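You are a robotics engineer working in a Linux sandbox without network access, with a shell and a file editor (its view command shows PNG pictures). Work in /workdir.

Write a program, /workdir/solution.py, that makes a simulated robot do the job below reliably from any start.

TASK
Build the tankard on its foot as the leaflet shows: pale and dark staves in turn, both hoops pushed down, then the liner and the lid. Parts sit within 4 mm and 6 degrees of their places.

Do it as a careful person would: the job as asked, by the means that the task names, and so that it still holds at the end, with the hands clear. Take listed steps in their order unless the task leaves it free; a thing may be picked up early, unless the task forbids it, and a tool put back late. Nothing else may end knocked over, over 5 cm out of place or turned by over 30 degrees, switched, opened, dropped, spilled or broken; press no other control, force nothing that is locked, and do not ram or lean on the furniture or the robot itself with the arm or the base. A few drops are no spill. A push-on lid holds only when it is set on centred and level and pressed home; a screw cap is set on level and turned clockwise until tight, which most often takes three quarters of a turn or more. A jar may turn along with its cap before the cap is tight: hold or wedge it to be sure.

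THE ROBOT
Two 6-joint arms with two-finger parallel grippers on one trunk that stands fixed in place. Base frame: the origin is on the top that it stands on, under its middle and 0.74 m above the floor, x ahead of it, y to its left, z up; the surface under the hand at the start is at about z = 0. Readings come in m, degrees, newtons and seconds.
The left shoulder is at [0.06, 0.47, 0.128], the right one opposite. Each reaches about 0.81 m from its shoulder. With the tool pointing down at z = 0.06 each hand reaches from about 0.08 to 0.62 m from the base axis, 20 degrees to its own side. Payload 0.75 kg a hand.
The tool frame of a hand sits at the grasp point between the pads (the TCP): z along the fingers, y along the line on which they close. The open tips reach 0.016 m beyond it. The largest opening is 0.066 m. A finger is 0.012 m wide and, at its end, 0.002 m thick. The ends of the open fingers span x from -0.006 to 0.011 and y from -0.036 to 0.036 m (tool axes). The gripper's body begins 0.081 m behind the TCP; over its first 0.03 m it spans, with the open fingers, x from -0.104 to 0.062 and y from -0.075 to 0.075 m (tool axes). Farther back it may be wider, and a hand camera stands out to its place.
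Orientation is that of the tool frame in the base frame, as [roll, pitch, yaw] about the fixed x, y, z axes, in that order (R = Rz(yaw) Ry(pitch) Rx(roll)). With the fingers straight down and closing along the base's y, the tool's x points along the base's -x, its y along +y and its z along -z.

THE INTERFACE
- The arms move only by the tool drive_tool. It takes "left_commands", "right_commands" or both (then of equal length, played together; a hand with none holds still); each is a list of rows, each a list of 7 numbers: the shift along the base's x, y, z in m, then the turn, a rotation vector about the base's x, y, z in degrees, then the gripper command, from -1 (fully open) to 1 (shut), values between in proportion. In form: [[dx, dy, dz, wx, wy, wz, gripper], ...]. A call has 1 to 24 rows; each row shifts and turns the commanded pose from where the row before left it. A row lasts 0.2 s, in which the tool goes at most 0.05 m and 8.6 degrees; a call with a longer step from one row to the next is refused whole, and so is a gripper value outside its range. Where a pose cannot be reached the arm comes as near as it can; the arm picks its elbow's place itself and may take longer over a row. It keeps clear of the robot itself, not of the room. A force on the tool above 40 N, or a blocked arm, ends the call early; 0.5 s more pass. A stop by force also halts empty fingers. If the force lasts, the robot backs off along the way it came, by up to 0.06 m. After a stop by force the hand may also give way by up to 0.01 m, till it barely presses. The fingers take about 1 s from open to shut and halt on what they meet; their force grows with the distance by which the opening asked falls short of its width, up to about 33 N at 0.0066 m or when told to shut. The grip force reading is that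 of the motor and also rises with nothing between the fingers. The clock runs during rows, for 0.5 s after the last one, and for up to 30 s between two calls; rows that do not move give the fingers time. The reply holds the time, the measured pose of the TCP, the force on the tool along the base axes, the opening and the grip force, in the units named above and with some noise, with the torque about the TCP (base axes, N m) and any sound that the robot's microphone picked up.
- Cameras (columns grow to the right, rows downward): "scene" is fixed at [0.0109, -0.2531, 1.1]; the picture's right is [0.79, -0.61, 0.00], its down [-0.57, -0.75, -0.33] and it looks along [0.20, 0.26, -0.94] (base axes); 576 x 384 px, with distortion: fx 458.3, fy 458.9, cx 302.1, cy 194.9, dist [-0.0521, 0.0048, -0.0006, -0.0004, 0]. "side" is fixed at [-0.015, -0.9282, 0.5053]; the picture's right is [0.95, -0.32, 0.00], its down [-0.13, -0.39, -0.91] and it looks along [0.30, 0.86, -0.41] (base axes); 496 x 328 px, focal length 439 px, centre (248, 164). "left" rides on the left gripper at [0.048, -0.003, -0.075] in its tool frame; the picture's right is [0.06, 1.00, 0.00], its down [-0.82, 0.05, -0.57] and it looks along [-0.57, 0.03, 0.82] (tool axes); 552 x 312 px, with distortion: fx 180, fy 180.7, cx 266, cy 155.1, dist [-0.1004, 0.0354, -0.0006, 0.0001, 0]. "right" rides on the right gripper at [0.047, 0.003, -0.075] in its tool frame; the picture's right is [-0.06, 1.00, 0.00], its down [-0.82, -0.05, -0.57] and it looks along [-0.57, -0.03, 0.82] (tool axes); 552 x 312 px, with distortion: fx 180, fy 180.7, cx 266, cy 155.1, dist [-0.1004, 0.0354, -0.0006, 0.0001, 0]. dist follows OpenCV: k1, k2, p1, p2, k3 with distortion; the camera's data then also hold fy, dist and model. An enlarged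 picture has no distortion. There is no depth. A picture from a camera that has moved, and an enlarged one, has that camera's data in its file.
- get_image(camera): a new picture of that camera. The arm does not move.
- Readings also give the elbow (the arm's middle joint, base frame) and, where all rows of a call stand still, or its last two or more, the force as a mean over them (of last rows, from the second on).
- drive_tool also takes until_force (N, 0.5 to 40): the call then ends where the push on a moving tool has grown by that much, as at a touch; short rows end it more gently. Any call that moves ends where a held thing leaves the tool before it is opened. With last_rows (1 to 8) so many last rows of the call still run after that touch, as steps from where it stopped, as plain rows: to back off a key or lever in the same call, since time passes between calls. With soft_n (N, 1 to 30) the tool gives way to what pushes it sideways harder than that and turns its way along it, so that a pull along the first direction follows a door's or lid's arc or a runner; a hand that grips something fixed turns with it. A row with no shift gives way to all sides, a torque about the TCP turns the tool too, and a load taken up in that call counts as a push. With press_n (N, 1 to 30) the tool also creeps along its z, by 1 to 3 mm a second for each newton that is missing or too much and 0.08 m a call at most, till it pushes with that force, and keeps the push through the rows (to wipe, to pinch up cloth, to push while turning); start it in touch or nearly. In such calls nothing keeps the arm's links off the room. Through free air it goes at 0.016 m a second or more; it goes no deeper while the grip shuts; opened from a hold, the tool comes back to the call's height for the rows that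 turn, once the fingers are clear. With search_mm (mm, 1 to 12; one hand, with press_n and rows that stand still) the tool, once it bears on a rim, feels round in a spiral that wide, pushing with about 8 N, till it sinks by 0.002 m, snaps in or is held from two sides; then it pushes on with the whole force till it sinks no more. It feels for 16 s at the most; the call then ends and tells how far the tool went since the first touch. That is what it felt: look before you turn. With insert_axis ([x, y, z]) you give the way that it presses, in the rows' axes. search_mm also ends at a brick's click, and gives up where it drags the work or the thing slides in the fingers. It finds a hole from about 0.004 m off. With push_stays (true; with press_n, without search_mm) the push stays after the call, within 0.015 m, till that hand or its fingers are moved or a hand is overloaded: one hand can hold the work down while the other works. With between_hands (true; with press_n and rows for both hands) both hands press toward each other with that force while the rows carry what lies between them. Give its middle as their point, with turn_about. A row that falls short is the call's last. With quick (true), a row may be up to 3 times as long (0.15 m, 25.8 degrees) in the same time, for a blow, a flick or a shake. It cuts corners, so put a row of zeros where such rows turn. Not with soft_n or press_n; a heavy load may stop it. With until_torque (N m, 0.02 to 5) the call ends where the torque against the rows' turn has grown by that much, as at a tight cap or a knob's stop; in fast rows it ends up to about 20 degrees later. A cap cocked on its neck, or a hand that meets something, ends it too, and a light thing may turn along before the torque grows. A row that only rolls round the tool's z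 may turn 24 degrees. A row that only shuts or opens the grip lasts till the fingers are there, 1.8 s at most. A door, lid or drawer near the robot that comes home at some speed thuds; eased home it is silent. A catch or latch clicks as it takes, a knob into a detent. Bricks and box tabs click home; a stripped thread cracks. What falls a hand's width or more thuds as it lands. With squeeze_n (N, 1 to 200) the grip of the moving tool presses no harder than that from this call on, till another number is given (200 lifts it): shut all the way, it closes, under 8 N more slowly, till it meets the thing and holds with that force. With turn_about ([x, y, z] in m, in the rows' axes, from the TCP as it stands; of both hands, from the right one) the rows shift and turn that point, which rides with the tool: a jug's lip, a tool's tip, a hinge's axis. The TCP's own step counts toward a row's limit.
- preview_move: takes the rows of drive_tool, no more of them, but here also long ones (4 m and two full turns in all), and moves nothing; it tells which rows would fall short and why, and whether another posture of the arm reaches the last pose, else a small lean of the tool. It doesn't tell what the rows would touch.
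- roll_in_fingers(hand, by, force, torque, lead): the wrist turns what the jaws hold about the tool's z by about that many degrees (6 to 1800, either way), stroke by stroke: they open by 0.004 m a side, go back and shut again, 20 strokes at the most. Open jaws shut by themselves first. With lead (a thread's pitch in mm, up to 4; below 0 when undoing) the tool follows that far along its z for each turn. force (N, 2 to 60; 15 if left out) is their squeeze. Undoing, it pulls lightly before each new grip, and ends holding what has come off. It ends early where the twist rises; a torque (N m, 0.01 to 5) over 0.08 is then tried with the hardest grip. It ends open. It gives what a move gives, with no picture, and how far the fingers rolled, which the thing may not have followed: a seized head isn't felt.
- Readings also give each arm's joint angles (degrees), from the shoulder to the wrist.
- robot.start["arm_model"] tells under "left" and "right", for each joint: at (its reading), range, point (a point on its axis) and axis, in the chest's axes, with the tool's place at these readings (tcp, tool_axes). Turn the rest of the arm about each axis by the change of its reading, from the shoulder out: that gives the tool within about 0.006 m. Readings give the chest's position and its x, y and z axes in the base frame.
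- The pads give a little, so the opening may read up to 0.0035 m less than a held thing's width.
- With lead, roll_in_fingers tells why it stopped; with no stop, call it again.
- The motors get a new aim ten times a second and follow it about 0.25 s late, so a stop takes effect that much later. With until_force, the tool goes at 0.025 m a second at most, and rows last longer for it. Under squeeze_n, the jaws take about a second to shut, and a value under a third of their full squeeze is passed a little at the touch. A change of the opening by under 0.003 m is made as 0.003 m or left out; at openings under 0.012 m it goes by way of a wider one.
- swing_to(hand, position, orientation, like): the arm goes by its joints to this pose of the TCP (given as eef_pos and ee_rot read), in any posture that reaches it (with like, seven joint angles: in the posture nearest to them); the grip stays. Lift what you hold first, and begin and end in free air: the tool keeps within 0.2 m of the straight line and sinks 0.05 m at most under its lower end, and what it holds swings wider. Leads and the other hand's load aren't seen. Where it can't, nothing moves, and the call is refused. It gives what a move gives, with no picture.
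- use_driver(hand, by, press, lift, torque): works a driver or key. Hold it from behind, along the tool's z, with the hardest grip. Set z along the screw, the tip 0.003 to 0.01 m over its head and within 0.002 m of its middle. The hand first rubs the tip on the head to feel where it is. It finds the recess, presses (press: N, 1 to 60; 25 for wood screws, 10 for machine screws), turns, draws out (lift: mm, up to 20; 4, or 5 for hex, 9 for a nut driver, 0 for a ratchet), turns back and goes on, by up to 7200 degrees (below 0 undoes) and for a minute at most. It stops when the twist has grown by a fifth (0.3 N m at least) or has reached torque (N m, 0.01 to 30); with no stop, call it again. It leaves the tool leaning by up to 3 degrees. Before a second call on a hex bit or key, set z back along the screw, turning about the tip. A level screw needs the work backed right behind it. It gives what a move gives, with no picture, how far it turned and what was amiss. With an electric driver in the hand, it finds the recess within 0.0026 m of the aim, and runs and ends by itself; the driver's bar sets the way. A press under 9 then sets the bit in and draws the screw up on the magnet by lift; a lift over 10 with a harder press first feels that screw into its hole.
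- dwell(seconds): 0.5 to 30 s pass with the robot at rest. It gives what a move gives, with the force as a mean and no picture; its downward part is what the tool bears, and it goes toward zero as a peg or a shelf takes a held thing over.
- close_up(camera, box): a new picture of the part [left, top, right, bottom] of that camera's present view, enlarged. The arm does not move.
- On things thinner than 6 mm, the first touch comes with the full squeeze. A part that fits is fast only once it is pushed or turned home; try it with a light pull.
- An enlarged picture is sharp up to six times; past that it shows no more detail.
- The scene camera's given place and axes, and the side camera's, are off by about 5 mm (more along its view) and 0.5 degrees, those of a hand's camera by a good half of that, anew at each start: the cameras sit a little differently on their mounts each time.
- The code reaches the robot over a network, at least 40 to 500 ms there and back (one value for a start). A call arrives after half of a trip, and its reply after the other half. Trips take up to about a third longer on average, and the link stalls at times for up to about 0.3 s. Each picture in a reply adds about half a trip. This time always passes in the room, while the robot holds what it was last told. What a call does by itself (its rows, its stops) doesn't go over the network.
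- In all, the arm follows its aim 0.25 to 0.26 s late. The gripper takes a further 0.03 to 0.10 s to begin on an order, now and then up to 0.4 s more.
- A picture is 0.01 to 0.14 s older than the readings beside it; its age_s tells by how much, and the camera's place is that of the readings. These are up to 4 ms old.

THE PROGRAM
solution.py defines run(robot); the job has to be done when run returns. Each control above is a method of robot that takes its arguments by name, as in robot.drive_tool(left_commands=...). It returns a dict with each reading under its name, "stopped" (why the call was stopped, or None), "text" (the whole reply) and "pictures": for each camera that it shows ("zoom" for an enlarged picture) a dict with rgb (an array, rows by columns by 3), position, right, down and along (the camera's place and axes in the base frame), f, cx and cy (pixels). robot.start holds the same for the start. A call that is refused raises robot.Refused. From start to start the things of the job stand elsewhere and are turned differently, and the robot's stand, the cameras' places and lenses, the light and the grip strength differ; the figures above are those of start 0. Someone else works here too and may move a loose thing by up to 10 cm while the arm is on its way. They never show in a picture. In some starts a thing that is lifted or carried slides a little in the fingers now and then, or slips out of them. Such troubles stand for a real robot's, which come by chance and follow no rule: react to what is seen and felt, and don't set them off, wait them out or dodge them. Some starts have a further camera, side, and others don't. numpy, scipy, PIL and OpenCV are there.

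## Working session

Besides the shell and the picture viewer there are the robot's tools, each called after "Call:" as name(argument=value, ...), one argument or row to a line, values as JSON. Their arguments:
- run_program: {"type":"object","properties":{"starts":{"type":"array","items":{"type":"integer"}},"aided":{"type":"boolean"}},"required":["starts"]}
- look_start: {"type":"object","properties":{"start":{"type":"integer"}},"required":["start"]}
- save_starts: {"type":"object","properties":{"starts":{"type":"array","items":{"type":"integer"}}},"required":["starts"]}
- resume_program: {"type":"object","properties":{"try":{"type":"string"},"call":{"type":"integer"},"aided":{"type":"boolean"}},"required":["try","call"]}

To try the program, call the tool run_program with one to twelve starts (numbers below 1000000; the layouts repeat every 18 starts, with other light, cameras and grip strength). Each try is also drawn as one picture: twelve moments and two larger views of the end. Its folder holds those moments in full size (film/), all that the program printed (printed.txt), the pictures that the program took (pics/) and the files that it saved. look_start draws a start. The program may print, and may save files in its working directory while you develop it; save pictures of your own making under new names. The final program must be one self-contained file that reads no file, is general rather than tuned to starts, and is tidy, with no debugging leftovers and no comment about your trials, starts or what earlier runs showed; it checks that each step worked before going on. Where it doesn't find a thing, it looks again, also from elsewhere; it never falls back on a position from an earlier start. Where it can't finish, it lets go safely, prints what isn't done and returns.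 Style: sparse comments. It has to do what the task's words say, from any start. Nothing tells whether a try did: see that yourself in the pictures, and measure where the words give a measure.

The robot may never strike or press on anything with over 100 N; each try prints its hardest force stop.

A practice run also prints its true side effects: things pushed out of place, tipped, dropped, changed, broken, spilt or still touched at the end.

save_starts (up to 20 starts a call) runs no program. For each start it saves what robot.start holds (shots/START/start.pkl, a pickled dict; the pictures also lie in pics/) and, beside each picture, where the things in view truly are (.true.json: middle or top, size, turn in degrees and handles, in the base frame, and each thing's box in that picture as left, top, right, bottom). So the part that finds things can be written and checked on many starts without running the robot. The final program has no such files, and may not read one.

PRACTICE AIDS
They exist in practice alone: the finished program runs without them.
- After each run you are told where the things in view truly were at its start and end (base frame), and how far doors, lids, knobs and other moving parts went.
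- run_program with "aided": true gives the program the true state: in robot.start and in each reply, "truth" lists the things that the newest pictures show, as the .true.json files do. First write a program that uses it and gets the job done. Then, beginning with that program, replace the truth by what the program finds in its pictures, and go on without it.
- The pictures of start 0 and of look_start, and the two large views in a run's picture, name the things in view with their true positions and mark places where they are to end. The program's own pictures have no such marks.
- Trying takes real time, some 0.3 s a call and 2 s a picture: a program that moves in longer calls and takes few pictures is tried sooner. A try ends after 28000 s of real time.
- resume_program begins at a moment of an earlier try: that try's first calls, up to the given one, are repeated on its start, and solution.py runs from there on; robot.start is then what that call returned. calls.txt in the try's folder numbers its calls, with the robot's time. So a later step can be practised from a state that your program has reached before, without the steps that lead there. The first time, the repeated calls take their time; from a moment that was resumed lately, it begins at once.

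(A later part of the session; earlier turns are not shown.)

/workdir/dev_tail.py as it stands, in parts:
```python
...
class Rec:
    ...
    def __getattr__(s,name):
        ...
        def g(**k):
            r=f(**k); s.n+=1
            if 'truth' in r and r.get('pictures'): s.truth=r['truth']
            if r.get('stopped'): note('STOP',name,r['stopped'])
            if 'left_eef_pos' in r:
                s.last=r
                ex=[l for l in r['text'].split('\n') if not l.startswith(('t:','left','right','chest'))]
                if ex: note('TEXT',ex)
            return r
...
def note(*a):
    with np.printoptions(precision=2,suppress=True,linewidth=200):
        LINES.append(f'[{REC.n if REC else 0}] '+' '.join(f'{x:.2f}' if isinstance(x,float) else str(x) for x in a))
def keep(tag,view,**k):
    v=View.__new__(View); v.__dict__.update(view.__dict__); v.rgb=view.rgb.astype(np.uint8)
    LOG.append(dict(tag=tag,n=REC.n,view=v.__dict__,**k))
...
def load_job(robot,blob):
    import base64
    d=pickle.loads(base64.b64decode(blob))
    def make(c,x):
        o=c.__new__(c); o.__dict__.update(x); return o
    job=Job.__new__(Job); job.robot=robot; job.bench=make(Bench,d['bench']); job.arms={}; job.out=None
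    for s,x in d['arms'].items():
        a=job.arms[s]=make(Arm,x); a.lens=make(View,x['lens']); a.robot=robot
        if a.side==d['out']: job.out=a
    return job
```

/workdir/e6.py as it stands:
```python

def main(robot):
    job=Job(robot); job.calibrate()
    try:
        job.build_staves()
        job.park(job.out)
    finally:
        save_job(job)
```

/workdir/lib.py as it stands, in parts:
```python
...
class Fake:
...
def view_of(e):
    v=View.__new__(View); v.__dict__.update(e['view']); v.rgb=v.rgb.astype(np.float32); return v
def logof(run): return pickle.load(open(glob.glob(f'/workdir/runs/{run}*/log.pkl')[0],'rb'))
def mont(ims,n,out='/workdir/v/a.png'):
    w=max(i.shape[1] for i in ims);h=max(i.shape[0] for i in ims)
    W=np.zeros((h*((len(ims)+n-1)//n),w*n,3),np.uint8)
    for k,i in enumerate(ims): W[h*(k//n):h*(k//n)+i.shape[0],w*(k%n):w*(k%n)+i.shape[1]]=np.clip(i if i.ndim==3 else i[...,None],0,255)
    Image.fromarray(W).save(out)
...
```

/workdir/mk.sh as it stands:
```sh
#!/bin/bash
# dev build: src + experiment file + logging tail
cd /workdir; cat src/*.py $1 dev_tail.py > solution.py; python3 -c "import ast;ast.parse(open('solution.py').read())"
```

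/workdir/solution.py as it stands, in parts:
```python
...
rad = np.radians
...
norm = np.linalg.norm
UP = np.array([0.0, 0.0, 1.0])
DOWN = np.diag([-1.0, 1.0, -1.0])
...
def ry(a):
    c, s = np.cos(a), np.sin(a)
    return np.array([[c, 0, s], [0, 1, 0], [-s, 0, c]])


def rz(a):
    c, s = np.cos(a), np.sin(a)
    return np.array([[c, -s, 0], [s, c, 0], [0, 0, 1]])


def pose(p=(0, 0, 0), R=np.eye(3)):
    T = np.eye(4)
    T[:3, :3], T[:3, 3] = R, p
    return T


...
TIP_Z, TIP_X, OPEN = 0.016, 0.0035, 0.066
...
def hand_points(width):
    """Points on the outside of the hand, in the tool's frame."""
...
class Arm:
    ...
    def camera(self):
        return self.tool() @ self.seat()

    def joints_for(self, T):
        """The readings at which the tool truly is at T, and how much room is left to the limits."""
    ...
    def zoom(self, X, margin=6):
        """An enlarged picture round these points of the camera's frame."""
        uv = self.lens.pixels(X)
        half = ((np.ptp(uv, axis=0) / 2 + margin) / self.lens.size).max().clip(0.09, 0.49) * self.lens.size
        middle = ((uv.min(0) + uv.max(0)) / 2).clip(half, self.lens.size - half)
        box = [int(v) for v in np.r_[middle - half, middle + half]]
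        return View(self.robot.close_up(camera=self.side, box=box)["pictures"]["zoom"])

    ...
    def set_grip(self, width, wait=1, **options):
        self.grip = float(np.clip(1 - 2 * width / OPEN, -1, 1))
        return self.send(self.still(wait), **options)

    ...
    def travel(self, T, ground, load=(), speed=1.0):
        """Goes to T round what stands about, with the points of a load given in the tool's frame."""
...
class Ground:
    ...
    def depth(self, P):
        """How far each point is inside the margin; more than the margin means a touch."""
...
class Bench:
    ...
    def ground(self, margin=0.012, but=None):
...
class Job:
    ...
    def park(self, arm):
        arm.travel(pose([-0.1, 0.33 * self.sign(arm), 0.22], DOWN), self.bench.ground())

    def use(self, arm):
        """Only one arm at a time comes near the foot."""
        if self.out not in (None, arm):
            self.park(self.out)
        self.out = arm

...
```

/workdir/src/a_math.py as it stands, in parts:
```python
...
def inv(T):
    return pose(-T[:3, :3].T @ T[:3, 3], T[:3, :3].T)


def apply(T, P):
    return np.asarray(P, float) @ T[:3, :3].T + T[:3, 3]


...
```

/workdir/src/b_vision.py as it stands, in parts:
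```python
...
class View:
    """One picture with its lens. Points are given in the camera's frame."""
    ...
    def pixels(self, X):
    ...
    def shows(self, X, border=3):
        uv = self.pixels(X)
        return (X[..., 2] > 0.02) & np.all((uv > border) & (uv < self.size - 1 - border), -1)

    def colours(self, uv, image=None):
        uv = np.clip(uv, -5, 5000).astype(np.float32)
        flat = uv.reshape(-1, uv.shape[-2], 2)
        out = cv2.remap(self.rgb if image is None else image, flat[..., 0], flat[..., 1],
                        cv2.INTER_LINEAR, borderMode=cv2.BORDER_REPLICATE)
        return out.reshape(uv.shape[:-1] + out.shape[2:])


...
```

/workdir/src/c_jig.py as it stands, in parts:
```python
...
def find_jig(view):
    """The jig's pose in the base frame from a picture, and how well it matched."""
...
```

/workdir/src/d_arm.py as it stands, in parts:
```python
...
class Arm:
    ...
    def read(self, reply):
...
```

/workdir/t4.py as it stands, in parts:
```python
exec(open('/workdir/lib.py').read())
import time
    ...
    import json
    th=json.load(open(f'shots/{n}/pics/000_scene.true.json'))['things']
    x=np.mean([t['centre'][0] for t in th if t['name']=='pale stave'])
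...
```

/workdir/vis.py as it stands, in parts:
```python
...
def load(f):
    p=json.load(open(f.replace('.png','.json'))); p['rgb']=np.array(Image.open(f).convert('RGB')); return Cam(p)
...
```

View /workdir/runs/013_start1/film.png

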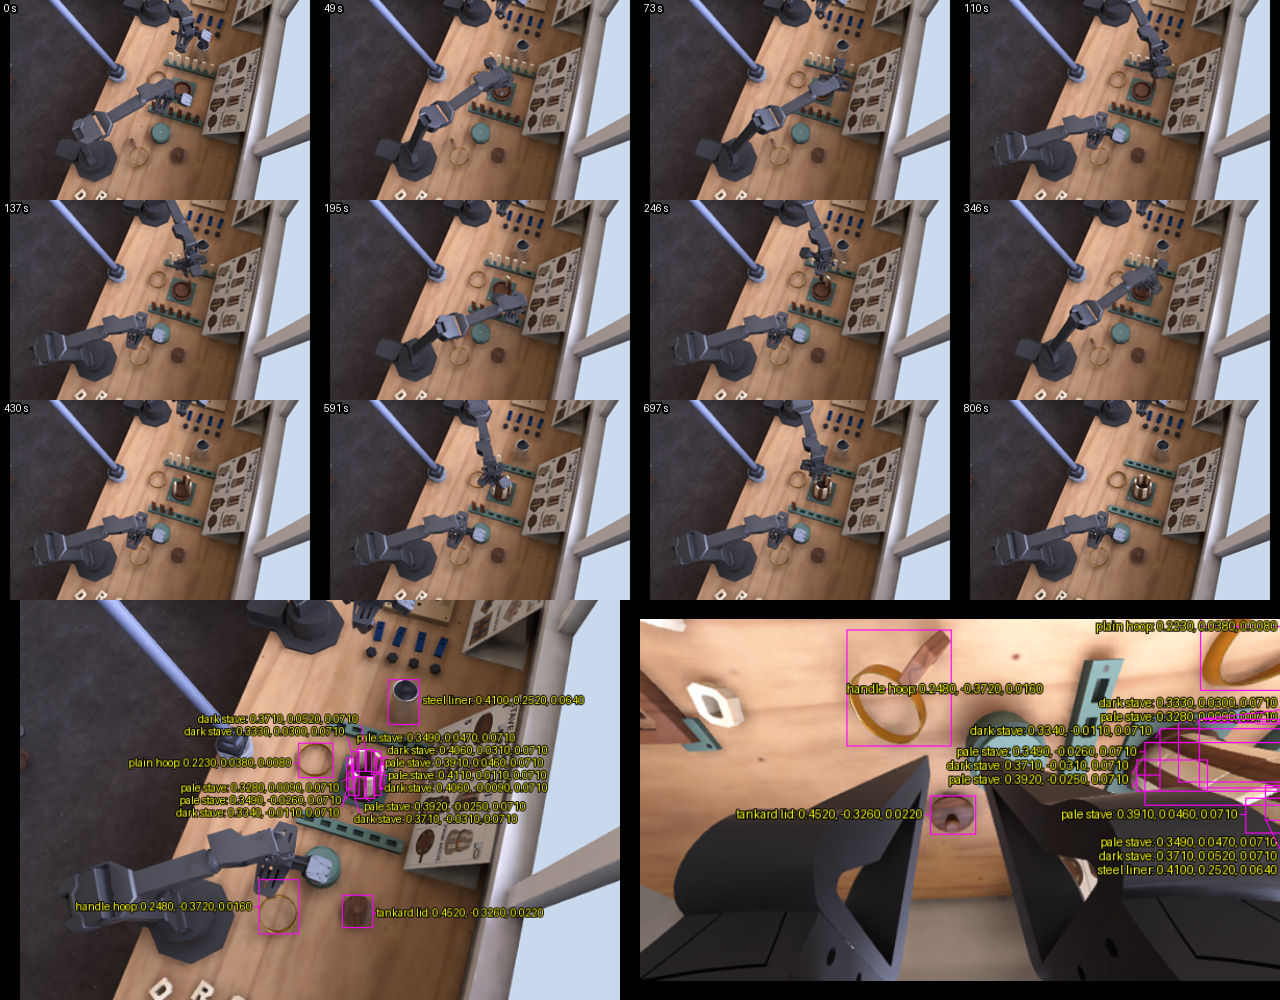

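```bash
cd /workdir
grep -E 'PLAN|entry|seat|STOP|TEXT|stave' runs/013_start1/log.txt | cut -c1-110
```

```text
[25] PLAN 30 (-1, 5) [('right', 0, 25), ('left', 30, 20)]
[34] stave 115 0.88 [-0.12  0.12  0.25 -0.71 -0.05  1.43]
[39] entry [-0.85 -2.26  5.98] [ 0.07  1.31  0.34 -0.32 -0.24  0.15]
[40] seat [ 0.27 -1.1  -0.01] [-0.42  0.08 -0.01] [13.6 16.1  5.5]
[43] stave 100 0.73 [ 0.42 -1.36 -0.1  -0.11  0.01  0.28]
[54] stave 106 0.83 [ 0.59 -1.84  0.53 -0.04  0.06 -0.85]
[64] entry [-0.42  1.7  10.08] [-0.07  1.02  0.59  0.17 -0.43 -0.04]
[65] seat [-0.58  1.61 -0.33] [0.34 0.09 0.2 ] [ 1.3 -3.   8.6]
[68] stave 86 0.63 [-0.61  2.02 -1.21  0.3   0.07 -0.96]
[68] PLAN 60 (1, 5) [('left', 60, 0)]
[78] stave 111 0.86 [ 0.35  0.03  0.01  0.01  0.14 -0.14]
[84] entry [ 0.32  1.43 11.96] [-0.05  1.07  0.05 -0.02 -0.1   0.23]
[85] seat [-0.33  1.04  0.17] [ 0.25  0.05 -0.22] [ 12.7 -15.2   6.8]
[88] stave 62 0.65 [ 0.13  1.64 -0.23 -0.23 -0.01  1.5 ]
[88] PLAN 90 (-1, 4) [('right', 150, 10), ('left', 90, 0)]
[101] stave 117 0.88 [ 0.15  0.01  0.81  0.15  0.05 -0.25]
[105] entry [-0.06  3.24  3.78] [ 0.02  0.8   1.35 -0.02 -0.82 -0.02]
[106] seat [-0.25  0.39  0.21] [0.13 0.02 0.21] [ 9.6 20.4  6.9]
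[109] stave 110 0.80 [ 0.07  1.84 -0.05 -0.04 -0.03  0.48]
[120] stave 108 0.85 [-0.16  2.32  0.26  0.04  0.29 -0.26]
[126] entry [ 0.48  0.84 13.11] [-0.02  1.09 -0.15 -0.02  0.12  0.29]
[128] stave 120 0.90 [ 0.07 -0.06 -0.13 -0.07 -0.04  0.1 ]
[134] entry [ 0.63  1.96 11.63] [ 0.02  1.29 -0.03 -0.04  0.1   0.01]
[135] seat [ 0.31  0.8  -0.  ] [ 0.24  0.02 -0.1 ] [ 12.8 -18.8   6.7]
[138] stave 82 0.85 [ 1.3   1.73 -0.52  0.02 -0.24 -1.37]
[138] PLAN 0 (1, 4) [('left', 0, 20)]
[148] stave 116 0.87 [-0.57 -0.26 -0.03 -0.16 -0.02  0.2 ]
[156] entry [-1.03  0.3  10.06] [ 0.05  0.78  0.21 -0.06 -0.09  0.  ]
[157] seat [-1.48  1.13  0.25] [-0.12  0.28  0.04] [ 15.8 -17.6   6. ]
[160] stave 78 0.81 [-0.3   1.35  0.19  0.09 -0.09 -0.4 ]
[160] PLAN 330 (-1, 3) [('right', 330, 10)]
[170] stave 116 0.91 [ 0.5   1.42 -0.02  0.5  -0.06  0.15]
[177] entry [ 0.23 -1.66 13.1 ] [ 0.17  0.81 -0.8  -0.33  0.59  0.08]
[179] stave 119 0.89 [ 0.07  0.05 -0.29 -0.03 -0.03 -0.01]
[183] entry [ 0.61 -0.44 13.07] [ 0.04  0.78  0.01 -0.17 -0.28  0.02]
[184] seat [-0.69  1.68 -0.52] [0.31 0.04 0.12] [15.  21.   9.2]
[187] stave 110 0.80 [-0.01  0.76 -0.39  0.03  0.14  0.43]
[187] PLAN 300 (1, 3) [('left', 210, 10), ('right', 300, 0)]
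[200] stave 110 0.86 [-0.53 -0.14  0.03 -0.15  0.75  0.1 ]
[210] entry [-0.31  1.55 12.43] [ 0.14  1.46 -0.29 -0.06  0.59  0.07]
[211] seat [-0.47 -0.72  0.02] [ 0.09  0.01 -0.13] [ 10.7 -16.9   6.6]
[214] stave 117 0.70 [-0.39 -3.3   0.96 -0.09  0.19  3.98]
[225] stave 108 0.84 [ 0.91 -2.22  0.3  -0.18 -0.02 -0.25]
[230] entry [ 0.05 -0.58 11.81] [-0.02  1.18 -0.26 -0.01 -0.04  0.14]
[231] seat [-1.    1.48 -0.33] [ 0.24  0.1  -0.06] [15.4 21.8 10.8]
[234] stave 73 0.83 [-0.04  0.92 -0.36  0.06  0.15 -0.05]
[234] PLAN 270 (-1, 2) [('right', 270, 0)]
[243] stave 113 0.84 [-0.2  -0.16 -0.64 -0.03 -0.43 -0.34]
[251] entry [-1.25 -1.32 13.45] [-0.    0.99 -0.    0.11 -0.19  0.02]
[253] stave 99 0.78 [ 0.06  0.12  0.57 -0.19 -0.09 -0.51]
[259] entry [-0.02 -1.13  9.43] [ 0.02  1.34  0.11  0.05 -0.27 -0.21]
[260] seat [-1.91  1.34  0.21] [0.16 0.31 0.02] [12.8 19.5  9.3]
[263] stave 63 0.66 [-0.22  0.57 -0.6   0.21  0.11  2.57]
[263] PLAN 240 (1, 2) [('left', 240, 10)]
[278] stave 110 0.87 [ 0.23  0.09 -0.04 -0.07  0.19  0.2 ]
[285] entry [ 0.22 -0.73 14.18] [ 0.03  0.2   0.56 -0.03 -0.41  0.03]
[287] stave 114 0.85 [ 0.63 -0.05 -0.01 -0.02 -0.37  0.46]
[297] entry [ 0.31 -0.54 15.27] [ 0.02  0.63 -0.29 -0.09  0.19 -0.  ]
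[299] stave 108 0.81 [-0.49  0.23 -0.03  0.08  0.24  0.01]
[305] entry [-0.94 -1.27 11.72] [ 0.04  0.51  0.58 -0.03 -0.41  0.02]
[306] seat [-0.59 -2.71  0.02] [-0.52  0.12 -0.  ] [ 11.6 -21.9   7.4]
[309] stave 98 0.72 [-0.4  -1.98  9.18  2.43  0.02  1.49]
[309] PLAN 210 (-1, 1) [('right', 210, 5)]
[320] stave 105 0.78 [ 0.32  0.16 -0.09  0.09 -0.02 -0.27]
[330] entry [0.54 0.57 5.03] [-0.07  1.76  0.09 -0.02 -0.03 -0.14]
[331] seat [-0.5  -0.11 -0.06] [ 0.1  -0.16 -0.15] [11.2 20.4  7.7]
[334] stave 76 0.79 [ 0.25  1.28  0.24  0.23 -0.03 -1.38]
[334] PLAN 180 (1, 1) [('left', 180, 0)]
[345] stave 122 0.95 [ 0.39 -0.17  0.47  0.1   0.3   0.02]
[354] entry [ 0.5  -1.23 10.77] [-0.13  1.56 -0.46  0.2   0.29 -0.01]
[355] seat [-1.22 -0.13  1.57] [-0.04  0.14  0.14] [ 10.5 -16.5   8.8]
[356] seat [-1.04  0.71  1.59] [0.58 0.37 0.14] [ 10.7 -15.3  10.3]
[357] seat [-0.72  3.07  1.33] [1.09 0.5  0.1 ] [-6.8 12.5  4.6]
[360] stave 70 0.73 [ 0.03 -0.87  1.51  0.04  0.04  0.44]
[360] PLAN 120 (1, 0) [('left', 120, 0)]
[370] stave 103 0.80 [ 0.16  0.01  0.91  0.31  0.35 -0.24]
[380] entry [-2.1  -1.07 12.04] [ 0.04  1.34 -0.15 -0.02 -0.12  0.02]
[381] seat [ 1.18 -0.73  1.5 ] [-0.04  0.23 -0.12] [ 11.7 -18.3   7.5]
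[384] stave 76 0.79 [ 0.45 -0.62  4.76  1.02 -0.04  0.16]
[384] PLAN 150 (-1, 0) [('right', 150, 10)]
[396] stave 111 0.83 [-0.28  0.13  0.07 -0.02 -0.04 -0.52]
[401] entry [0.29 1.98 6.86] [-0.07  0.77  0.25  0.13 -0.2  -0.09]
[402] seat [0.02 0.62 0.21] [ 0.13 -0.1   0.13] [11.  21.3  8.5]
[405] stave 67 0.70 [-0.36  2.59 -0.63  0.68 -0.07 -0.09]
```

```bash
cd /workdir; cat > t5.py <<'E'
exec(open('/workdir/lib.py').read())
import json
FOOT={0:(.32,-.04),4:(.32,-.04),17:(.32,-.04),6:(.32,.01),15:(.32,.01),2:(.37,-.04),10:(.37,-.04),14:(.37,-.04),13:(.27,.01),16:(.27,-.04)}
ims=[]
for n in range(18):
    F=Fake(n); v=View(F.start['pictures']['scene']); J,sc=find_jig(v)
    x,y=np.mgrid[0.4:-0.4:-0.002,0.6:-0.6:-0.002]
    P=np.stack([x,y,0*x],-1)
    im=v.colours(v.pixels(apply(inv(v.told)@J,P)))
    im[~v.shows(apply(inv(v.told)@J,P),0)]=0
    im=im.astype(np.uint8).copy(); im[::50,::5]=255; im[::5,::50]=255
    cv2.putText(im,str(n),(5,25),0,.9,(255,255,0),2); ims.append(im)
    f=FOOT.get(n,(.37,.01))
    th=json.load(open(f'shots/{n}/pics/000_scene.true.json'))['things']
    print(n,f,'cam',v.told[:3,3],' '.join(f"{t['name'].split()[0]}({t['centre'][0]-f[0]:.3f},{t['centre'][1]-f[1]:.3f},{t['centre'][2]:.3f},y{t['yaw']:.0f},t{t['tilt']})" for t in th if 'stave' not in t['name']))
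mont(ims[:9],3,'v/a.png'); mont(ims[9:],3,'v/b.png')
E
python3 t5.py
```

```text
0 (0.32, -0.04) cam [ 0.01 -0.25  1.1 ] plain(-0.201,0.326,0.008,y166,t0) handle(0.019,-0.343,0.016,y-160,t28) steel(0.009,0.284,0.064,y71,t0) tankard(0.178,-0.322,0.022,y-164,t0)
1 (0.37, 0.01) cam [ 0.45 -0.5   1.29] plain(-0.147,0.028,0.008,y-59,t0) handle(-0.122,-0.382,0.016,y132,t28) steel(0.040,0.242,0.064,y-153,t0) tankard(0.082,-0.336,0.022,y-80,t0)
2 (0.37, -0.04) cam [ 0.37 -0.39  1.04] plain(-0.115,0.304,0.008,y-172,t0) handle(-0.153,-0.305,0.016,y-12,t28) steel(0.020,0.282,0.064,y67,t0) tankard(0.102,-0.335,0.022,y-37,t0)
3 (0.37, 0.01) cam [ 0.15 -0.06  1.47] plain(-0.216,0.047,0.008,y-82,t0) handle(-0.234,-0.200,0.016,y-96,t28) steel(0.094,0.255,0.064,y-108,t0) tankard(0.181,-0.300,0.022,y86,t0)
4 (0.32, -0.04) cam [ 0.05 -0.23  1.04] plain(-0.113,0.304,0.008,y51,t0) handle(-0.311,-0.253,0.016,y36,t28) steel(0.195,0.315,0.064,y-138,t0) tankard(0.097,-0.300,0.022,y-140,t0)
5 (0.37, 0.01) cam [ 0.36 -0.06  1.04] plain(-0.207,0.047,0.008,y-83,t0) handle(-0.285,-0.175,0.016,y-53,t28) steel(-0.281,0.180,0.064,y-109,t0) tankard(0.065,-0.284,0.022,y-46,t0)
6 (0.32, 0.01) cam [-0.   -0.08  1.04] plain(0.009,0.251,0.008,y-112,t0) handle(-0.003,-0.401,0.016,y89,t28) steel(-0.225,0.210,0.064,y-64,t0) tankard(-0.221,-0.148,0.022,y-152,t0)
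7 (0.37, 0.01) cam [0.43 0.24 1.42] plain(-0.041,0.284,0.008,y133,t0) handle(-0.256,-0.193,0.016,y22,t28) steel(0.185,0.295,0.064,y-49,t0) tankard(0.130,-0.361,0.022,y162,t0)
8 (0.37, 0.01) cam [0.12 0.08 1.05] plain(-0.029,0.255,0.008,y-67,t0) handle(-0.055,-0.262,0.041,y-180,t3) steel(0.165,0.315,0.064,y128,t0) tankard(0.111,-0.289,0.022,y-97,t0)
9 (0.37, 0.01) cam [0.35 0.21 1.42] plain(-0.162,0.001,0.008,y24,t0) handle(-0.253,-0.208,0.016,y122,t28) steel(0.084,0.252,0.064,y-122,t0) tankard(0.142,-0.279,0.022,y-26,t0)
10 (0.37, -0.04) cam [ 0.4  -0.26  1.06] plain(0.010,0.256,0.008,y117,t0) handle(-0.055,-0.262,0.041,y-180,t3) steel(-0.190,0.068,0.064,y44,t0) tankard(0.165,-0.281,0.022,y122,t0)
11 (0.37, 0.01) cam [ 0.46 -0.36  1.02] plain(-0.045,0.253,0.008,y-100,t0) handle(-0.205,-0.303,0.016,y3,t28) steel(-0.155,0.072,0.064,y-148,t0) tankard(0.166,-0.326,0.022,y-24,t0)
12 (0.37, 0.01) cam [0.38 1.1  0.82] plain(0.067,0.272,0.008,y114,t0) handle(-0.150,-0.272,0.016,y-50,t28) steel(0.203,0.284,0.064,y-142,t0) tankard(0.183,-0.314,0.022,y-141,t0)
13 (0.27, 0.01) cam [-0.01 -0.27  1.06] plain(-0.110,0.288,0.008,y-144,t0) handle(0.097,-0.362,0.036,y-170,t178) steel(0.065,0.299,0.064,y-59,t0) tankard(0.119,-0.267,0.022,y164,t0)
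14 (0.37, -0.04) cam [-0.14 -0.27  1.38] plain(-0.193,0.245,0.008,y145,t0) handle(-0.055,-0.262,0.041,y-180,t3) steel(0.009,0.244,0.064,y126,t0) tankard(0.089,-0.318,0.022,y55,t0)
15 (0.32, 0.01) cam [0.5  0.31 1.37] plain(0.176,0.295,0.008,y-117,t0) handle(-0.173,-0.267,0.016,y134,t28) steel(-0.059,0.289,0.064,y19,t0) tankard(0.128,-0.301,0.022,y-25,t0)
16 (0.27, -0.04) cam [-0.05  0.25  1.02] plain(-0.202,0.328,0.008,y36,t0) handle(-0.252,-0.184,0.016,y-80,t28) steel(0.187,0.318,0.064,y2,t0) tankard(0.096,-0.241,0.022,y99,t0)
17 (0.32, -0.04) cam [0.45 0.7  0.61] plain(-0.070,0.271,0.008,y-85,t0) handle(-0.055,-0.262,0.041,y-180,t3) steel(0.107,0.229,0.064,y-174,t0) tankard(0.118,-0.281,0.022,y-121,t0)
```

View /workdir/v/a.png

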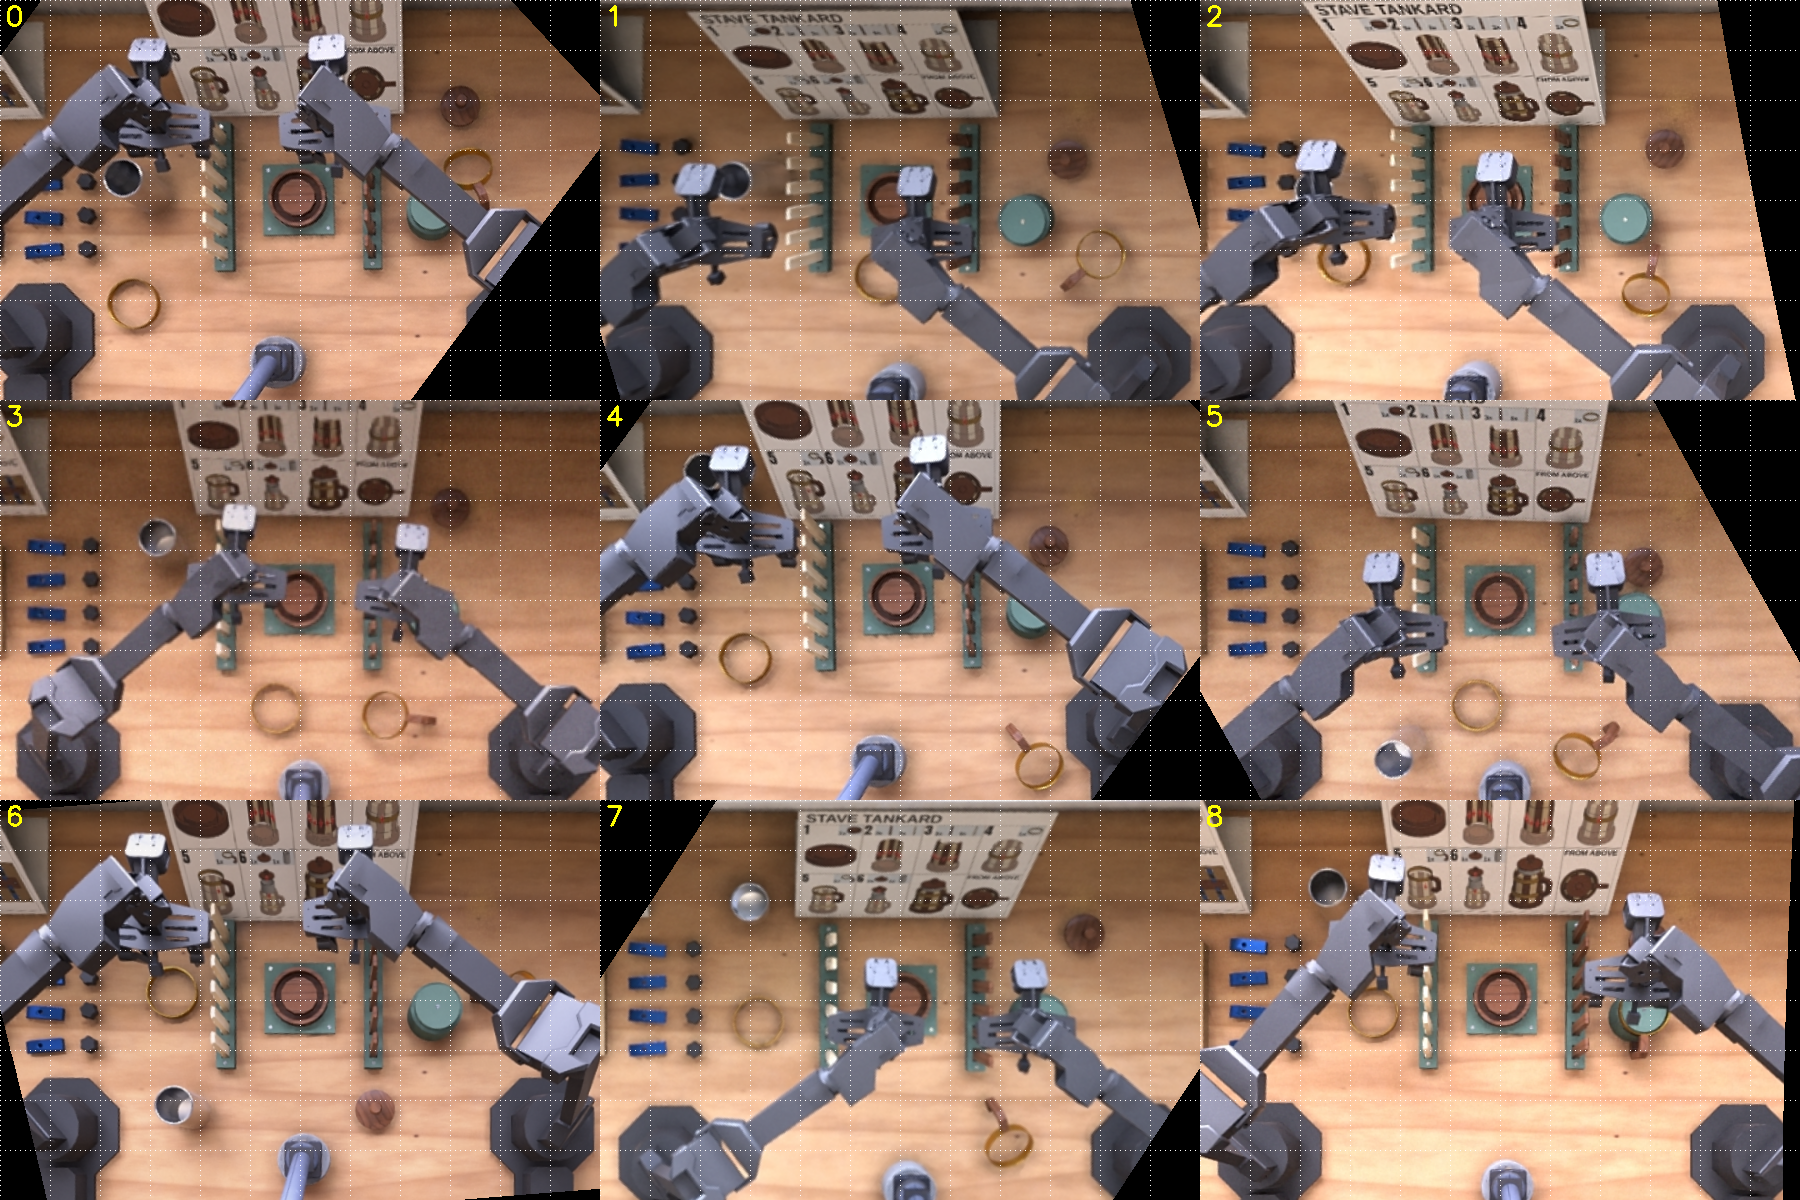

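View /workdir/v/b.png

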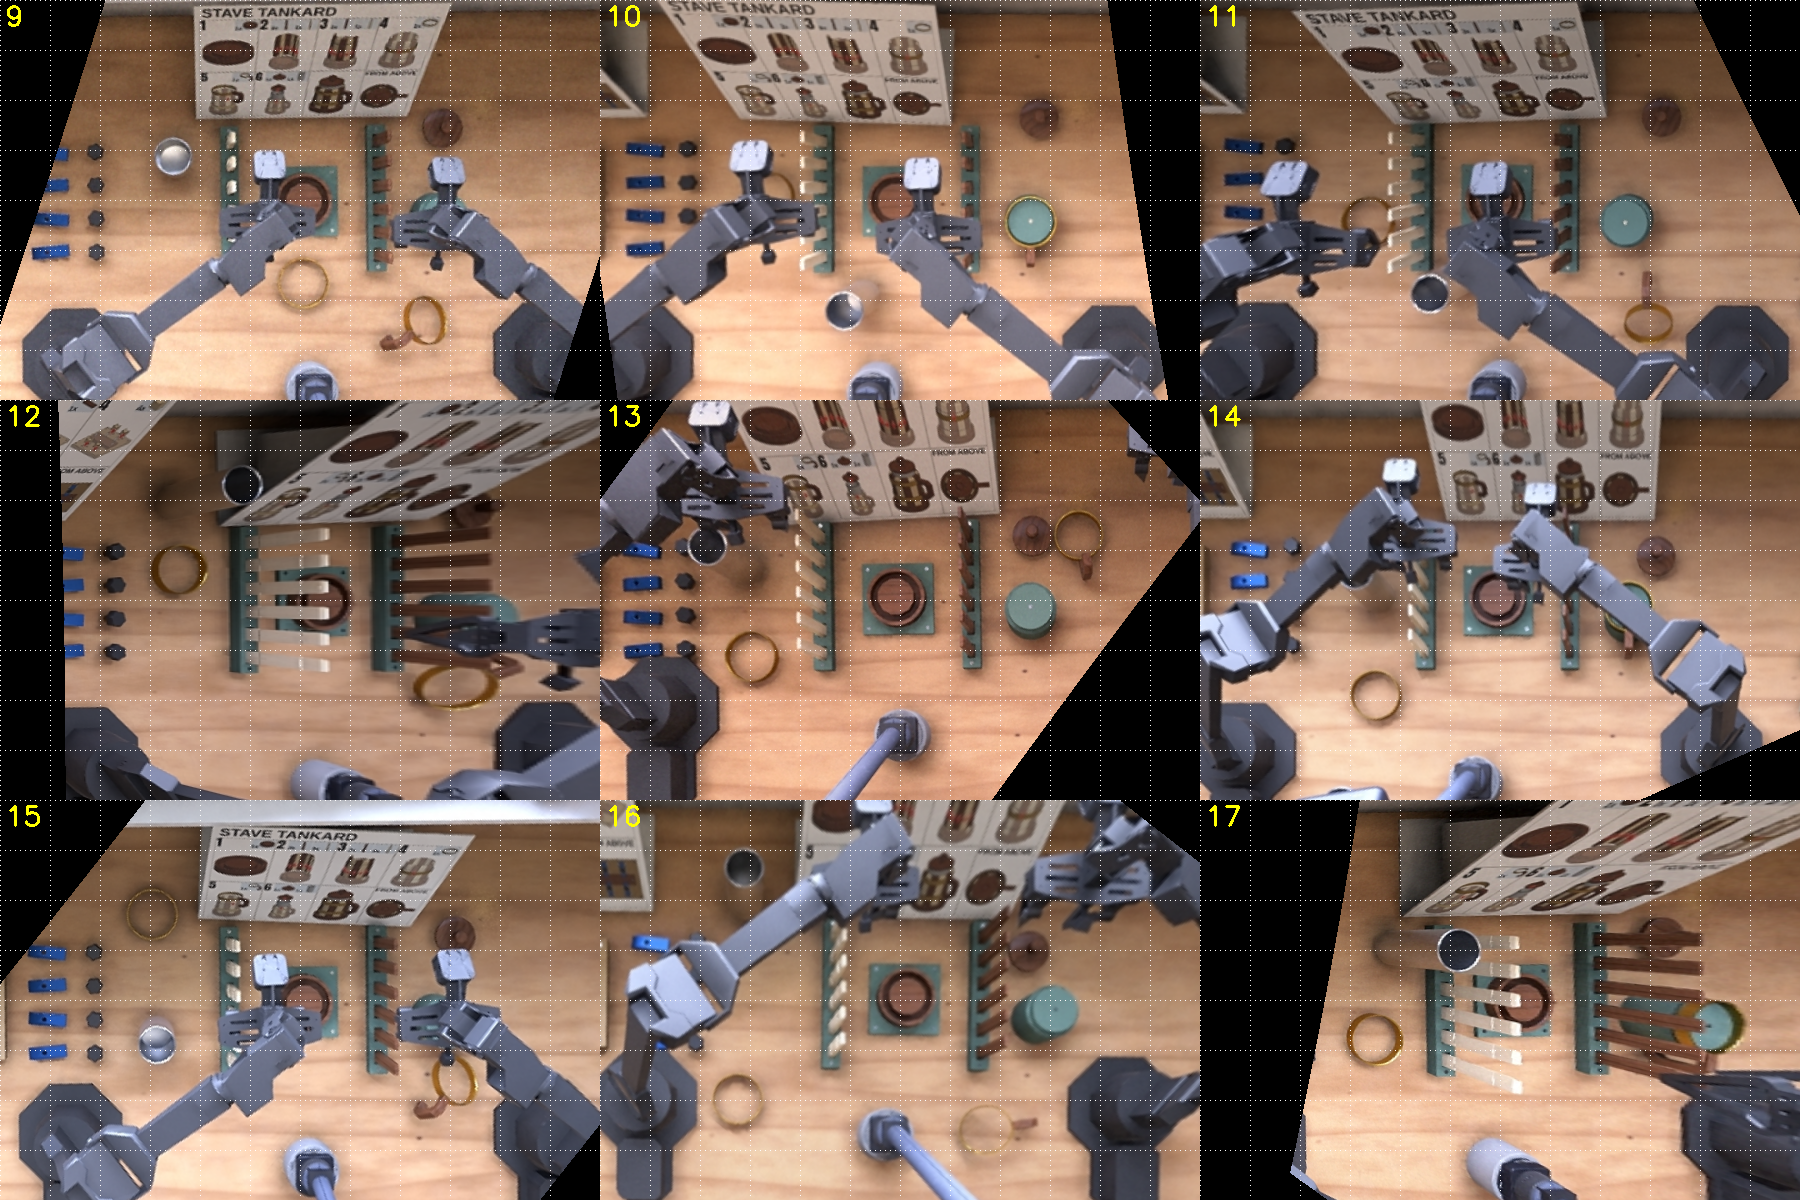

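```bash
cd /workdir; cat > mkr.sh <<'E'
#!/bin/bash
# dev build for resume_program: mkr.sh exp.py job.pkl
cd /workdir; ./mk.sh $1; echo "BLOB='$(base64 -w0 $2)'" >> solution.py
python3 -c "import pickle;print('call',pickle.load(open('$2','rb'))['n'])"
E
chmod +x mkr.sh
sed -i 's/^    job=Job.__new__(Job); job.robot=robot;/    REC.n=d["n"]; job=Job.__new__(Job); job.robot=robot;/' dev_tail.py
cat > e7.py <<'E'

def main(robot):
    job=load_job(robot,BLOB); B=job.bench
    things=dict(plain=(1,[-0.201,0.326,0.008],.055),liner=(1,[0.009,0.284,0.064],.075),handle=(-1,[0.019,-0.343,0.03],.08),lid=(-1,[0.178,-0.322,0.022],.045),stand=(-1,[-0.04,-0.262,0.04],.065),ring=(-1,[0,0,.07],.08))
    for name,(side,p,r) in things.items():
        arm=job.arms[side]; job.use(arm); p=np.array(p)
        arm.set_grip(OPEN,wait=3)
        n=0
        for az,tilt in ((0,0),(0,50),(90,50),(180,50),(270,50),(45,35),(225,35),(135,35),(315,35)):
            d=rz(rad(az))@ry(rad(tilt))@UP   # from thing to hand
            ok=[]
            for yaw in (180,90,270,0):
                R=rz(rad(az))@ry(rad(tilt))@rz(rad(yaw))@DOWN
                T=pose(p+d*(0.16-p[2])/d[2]*1.0,R)
                P=apply(T,hand_points(OPEN))
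                if arm.joints_for(T)[1]>0.003 and B.ground().depth(P).max()<0.004 and norm(T[:2,3]-arm.shoulder[:2]+B.jig[:2,3])>0.17: ok.append(T)
            if not ok: continue
            try: arm.travel(ok[0],B.ground())
            except Trouble as e: note(name,az,tilt,str(e)); continue
            c=apply(inv(arm.camera()),p)
            v=arm.zoom(c+r*np.array([[1,0,0],[-1,0,0],[0,1,0],[0,-1,0]]),2)
            keep(name,v,cam=arm.camera(),az=az,tilt=tilt)
            n+=1
            if n>=(7 if name=='handle' else 4): break
    job.park(arm)
E
./mkr.sh e7.py runs/013_start0/job.pkl
```

```text
call 324
```

Call:
resume_program(
  try="013_start0",
  call=324,
)

```text
start 0: the program ran to its end; ended at 757 s after 71 calls; force stops 0; side effects: none; picture: runs/014_start0/film.png
truly, at the start (base frame, m): pale stave middle [0.212, 0.105, 0.067], turned -180.0 degrees; pale stave middle [0.257, 0.105, 0.067], turned -180.0 degrees; pale stave middle [0.302, 0.105, 0.067], turned -180.0 degrees; pale stave middle [0.347, 0.105, 0.067], turned -180.0 degrees; pale stave middle [0.392, 0.105, 0.067], turned -180.0 degrees; pale stave middle [0.437, 0.105, 0.067], turned -180.0 degrees; dark stave middle [0.213, -0.184, 0.067], turned 0.0 degrees; dark stave middle [0.258, -0.184, 0.067], turned 0.0 degrees; dark stave middle [0.303, -0.184, 0.067], turned 0.0 degrees; dark stave middle [0.348, -0.184, 0.067], turned 0.0 degrees; dark stave middle [0.393, -0.184, 0.067], turned 0.0 degrees; dark stave middle [0.438, -0.184, 0.067], turned 0.0 degrees; plain hoop middle [0.119, 0.286, 0.008], turned 166.0 degrees; handle hoop middle [0.339, -0.383, 0.016], turned -160.0 degrees; steel liner middle [0.329, 0.244, 0.064], turned 71.0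 degrees; tankard lid middle [0.498, -0.362, 0.022], turned -164.0 degrees
truly, at the end (base frame, m): pale stave middle [0.3, -0.004, 0.071], turned -150.0 degrees; pale stave middle [0.278, -0.042, 0.071], turned -89.0 degrees; pale stave middle [0.3, -0.076, 0.071], turned -30.0 degrees; pale stave middle [0.343, -0.075, 0.071], turned 31.0 degrees; pale stave middle [0.361, -0.039, 0.071], turned 91.0 degrees; pale stave middle [0.34, -0.004, 0.071], turned 150.0 degrees; dark stave middle [0.283, -0.021, 0.071], turned -120.0 degrees; dark stave middle [0.284, -0.062, 0.071], turned -59.0 degrees; dark stave middle [0.322, -0.082, 0.071], turned 0.0 degrees; dark stave middle [0.357, -0.059, 0.071], turned 61.0 degrees; dark stave middle [0.32, 0.001, 0.071], turned 180.0 degrees; dark stave middle [0.355, -0.019, 0.071], turned 120.0 degrees; plain hoop middle [0.119, 0.286, 0.008], turned 166.0 degrees; handle hoop middle [0.339, -0.383, 0.016], turned -160.0 degrees; steel liner middle [0.329, 0.244, 0.064], turned 71.0 degrees; tankard lid middle [0.498, -0.362, 0.022], turned -164.0 degrees
```

```bash
cd /workdir; ls runs | tail -2; cat runs/014*/log.txt; python3 - <<'E'
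exec(open('/workdir/lib.py').read())
L=logof('014'); ims=[]
for e in L:
    im=view_of(e).rgb.astype(np.uint8).copy(); cv2.putText(im,f"{len(ims)} {e['tag']} {e['az']} {e['tilt']}",(5,20),0,.6,(255,255,0),2); ims.append(im)
print(len(ims)); mont(ims[:15],3); mont(ims[15:],3,'v/b.png')
E
```

```text
013_start1
014_start0

24
```

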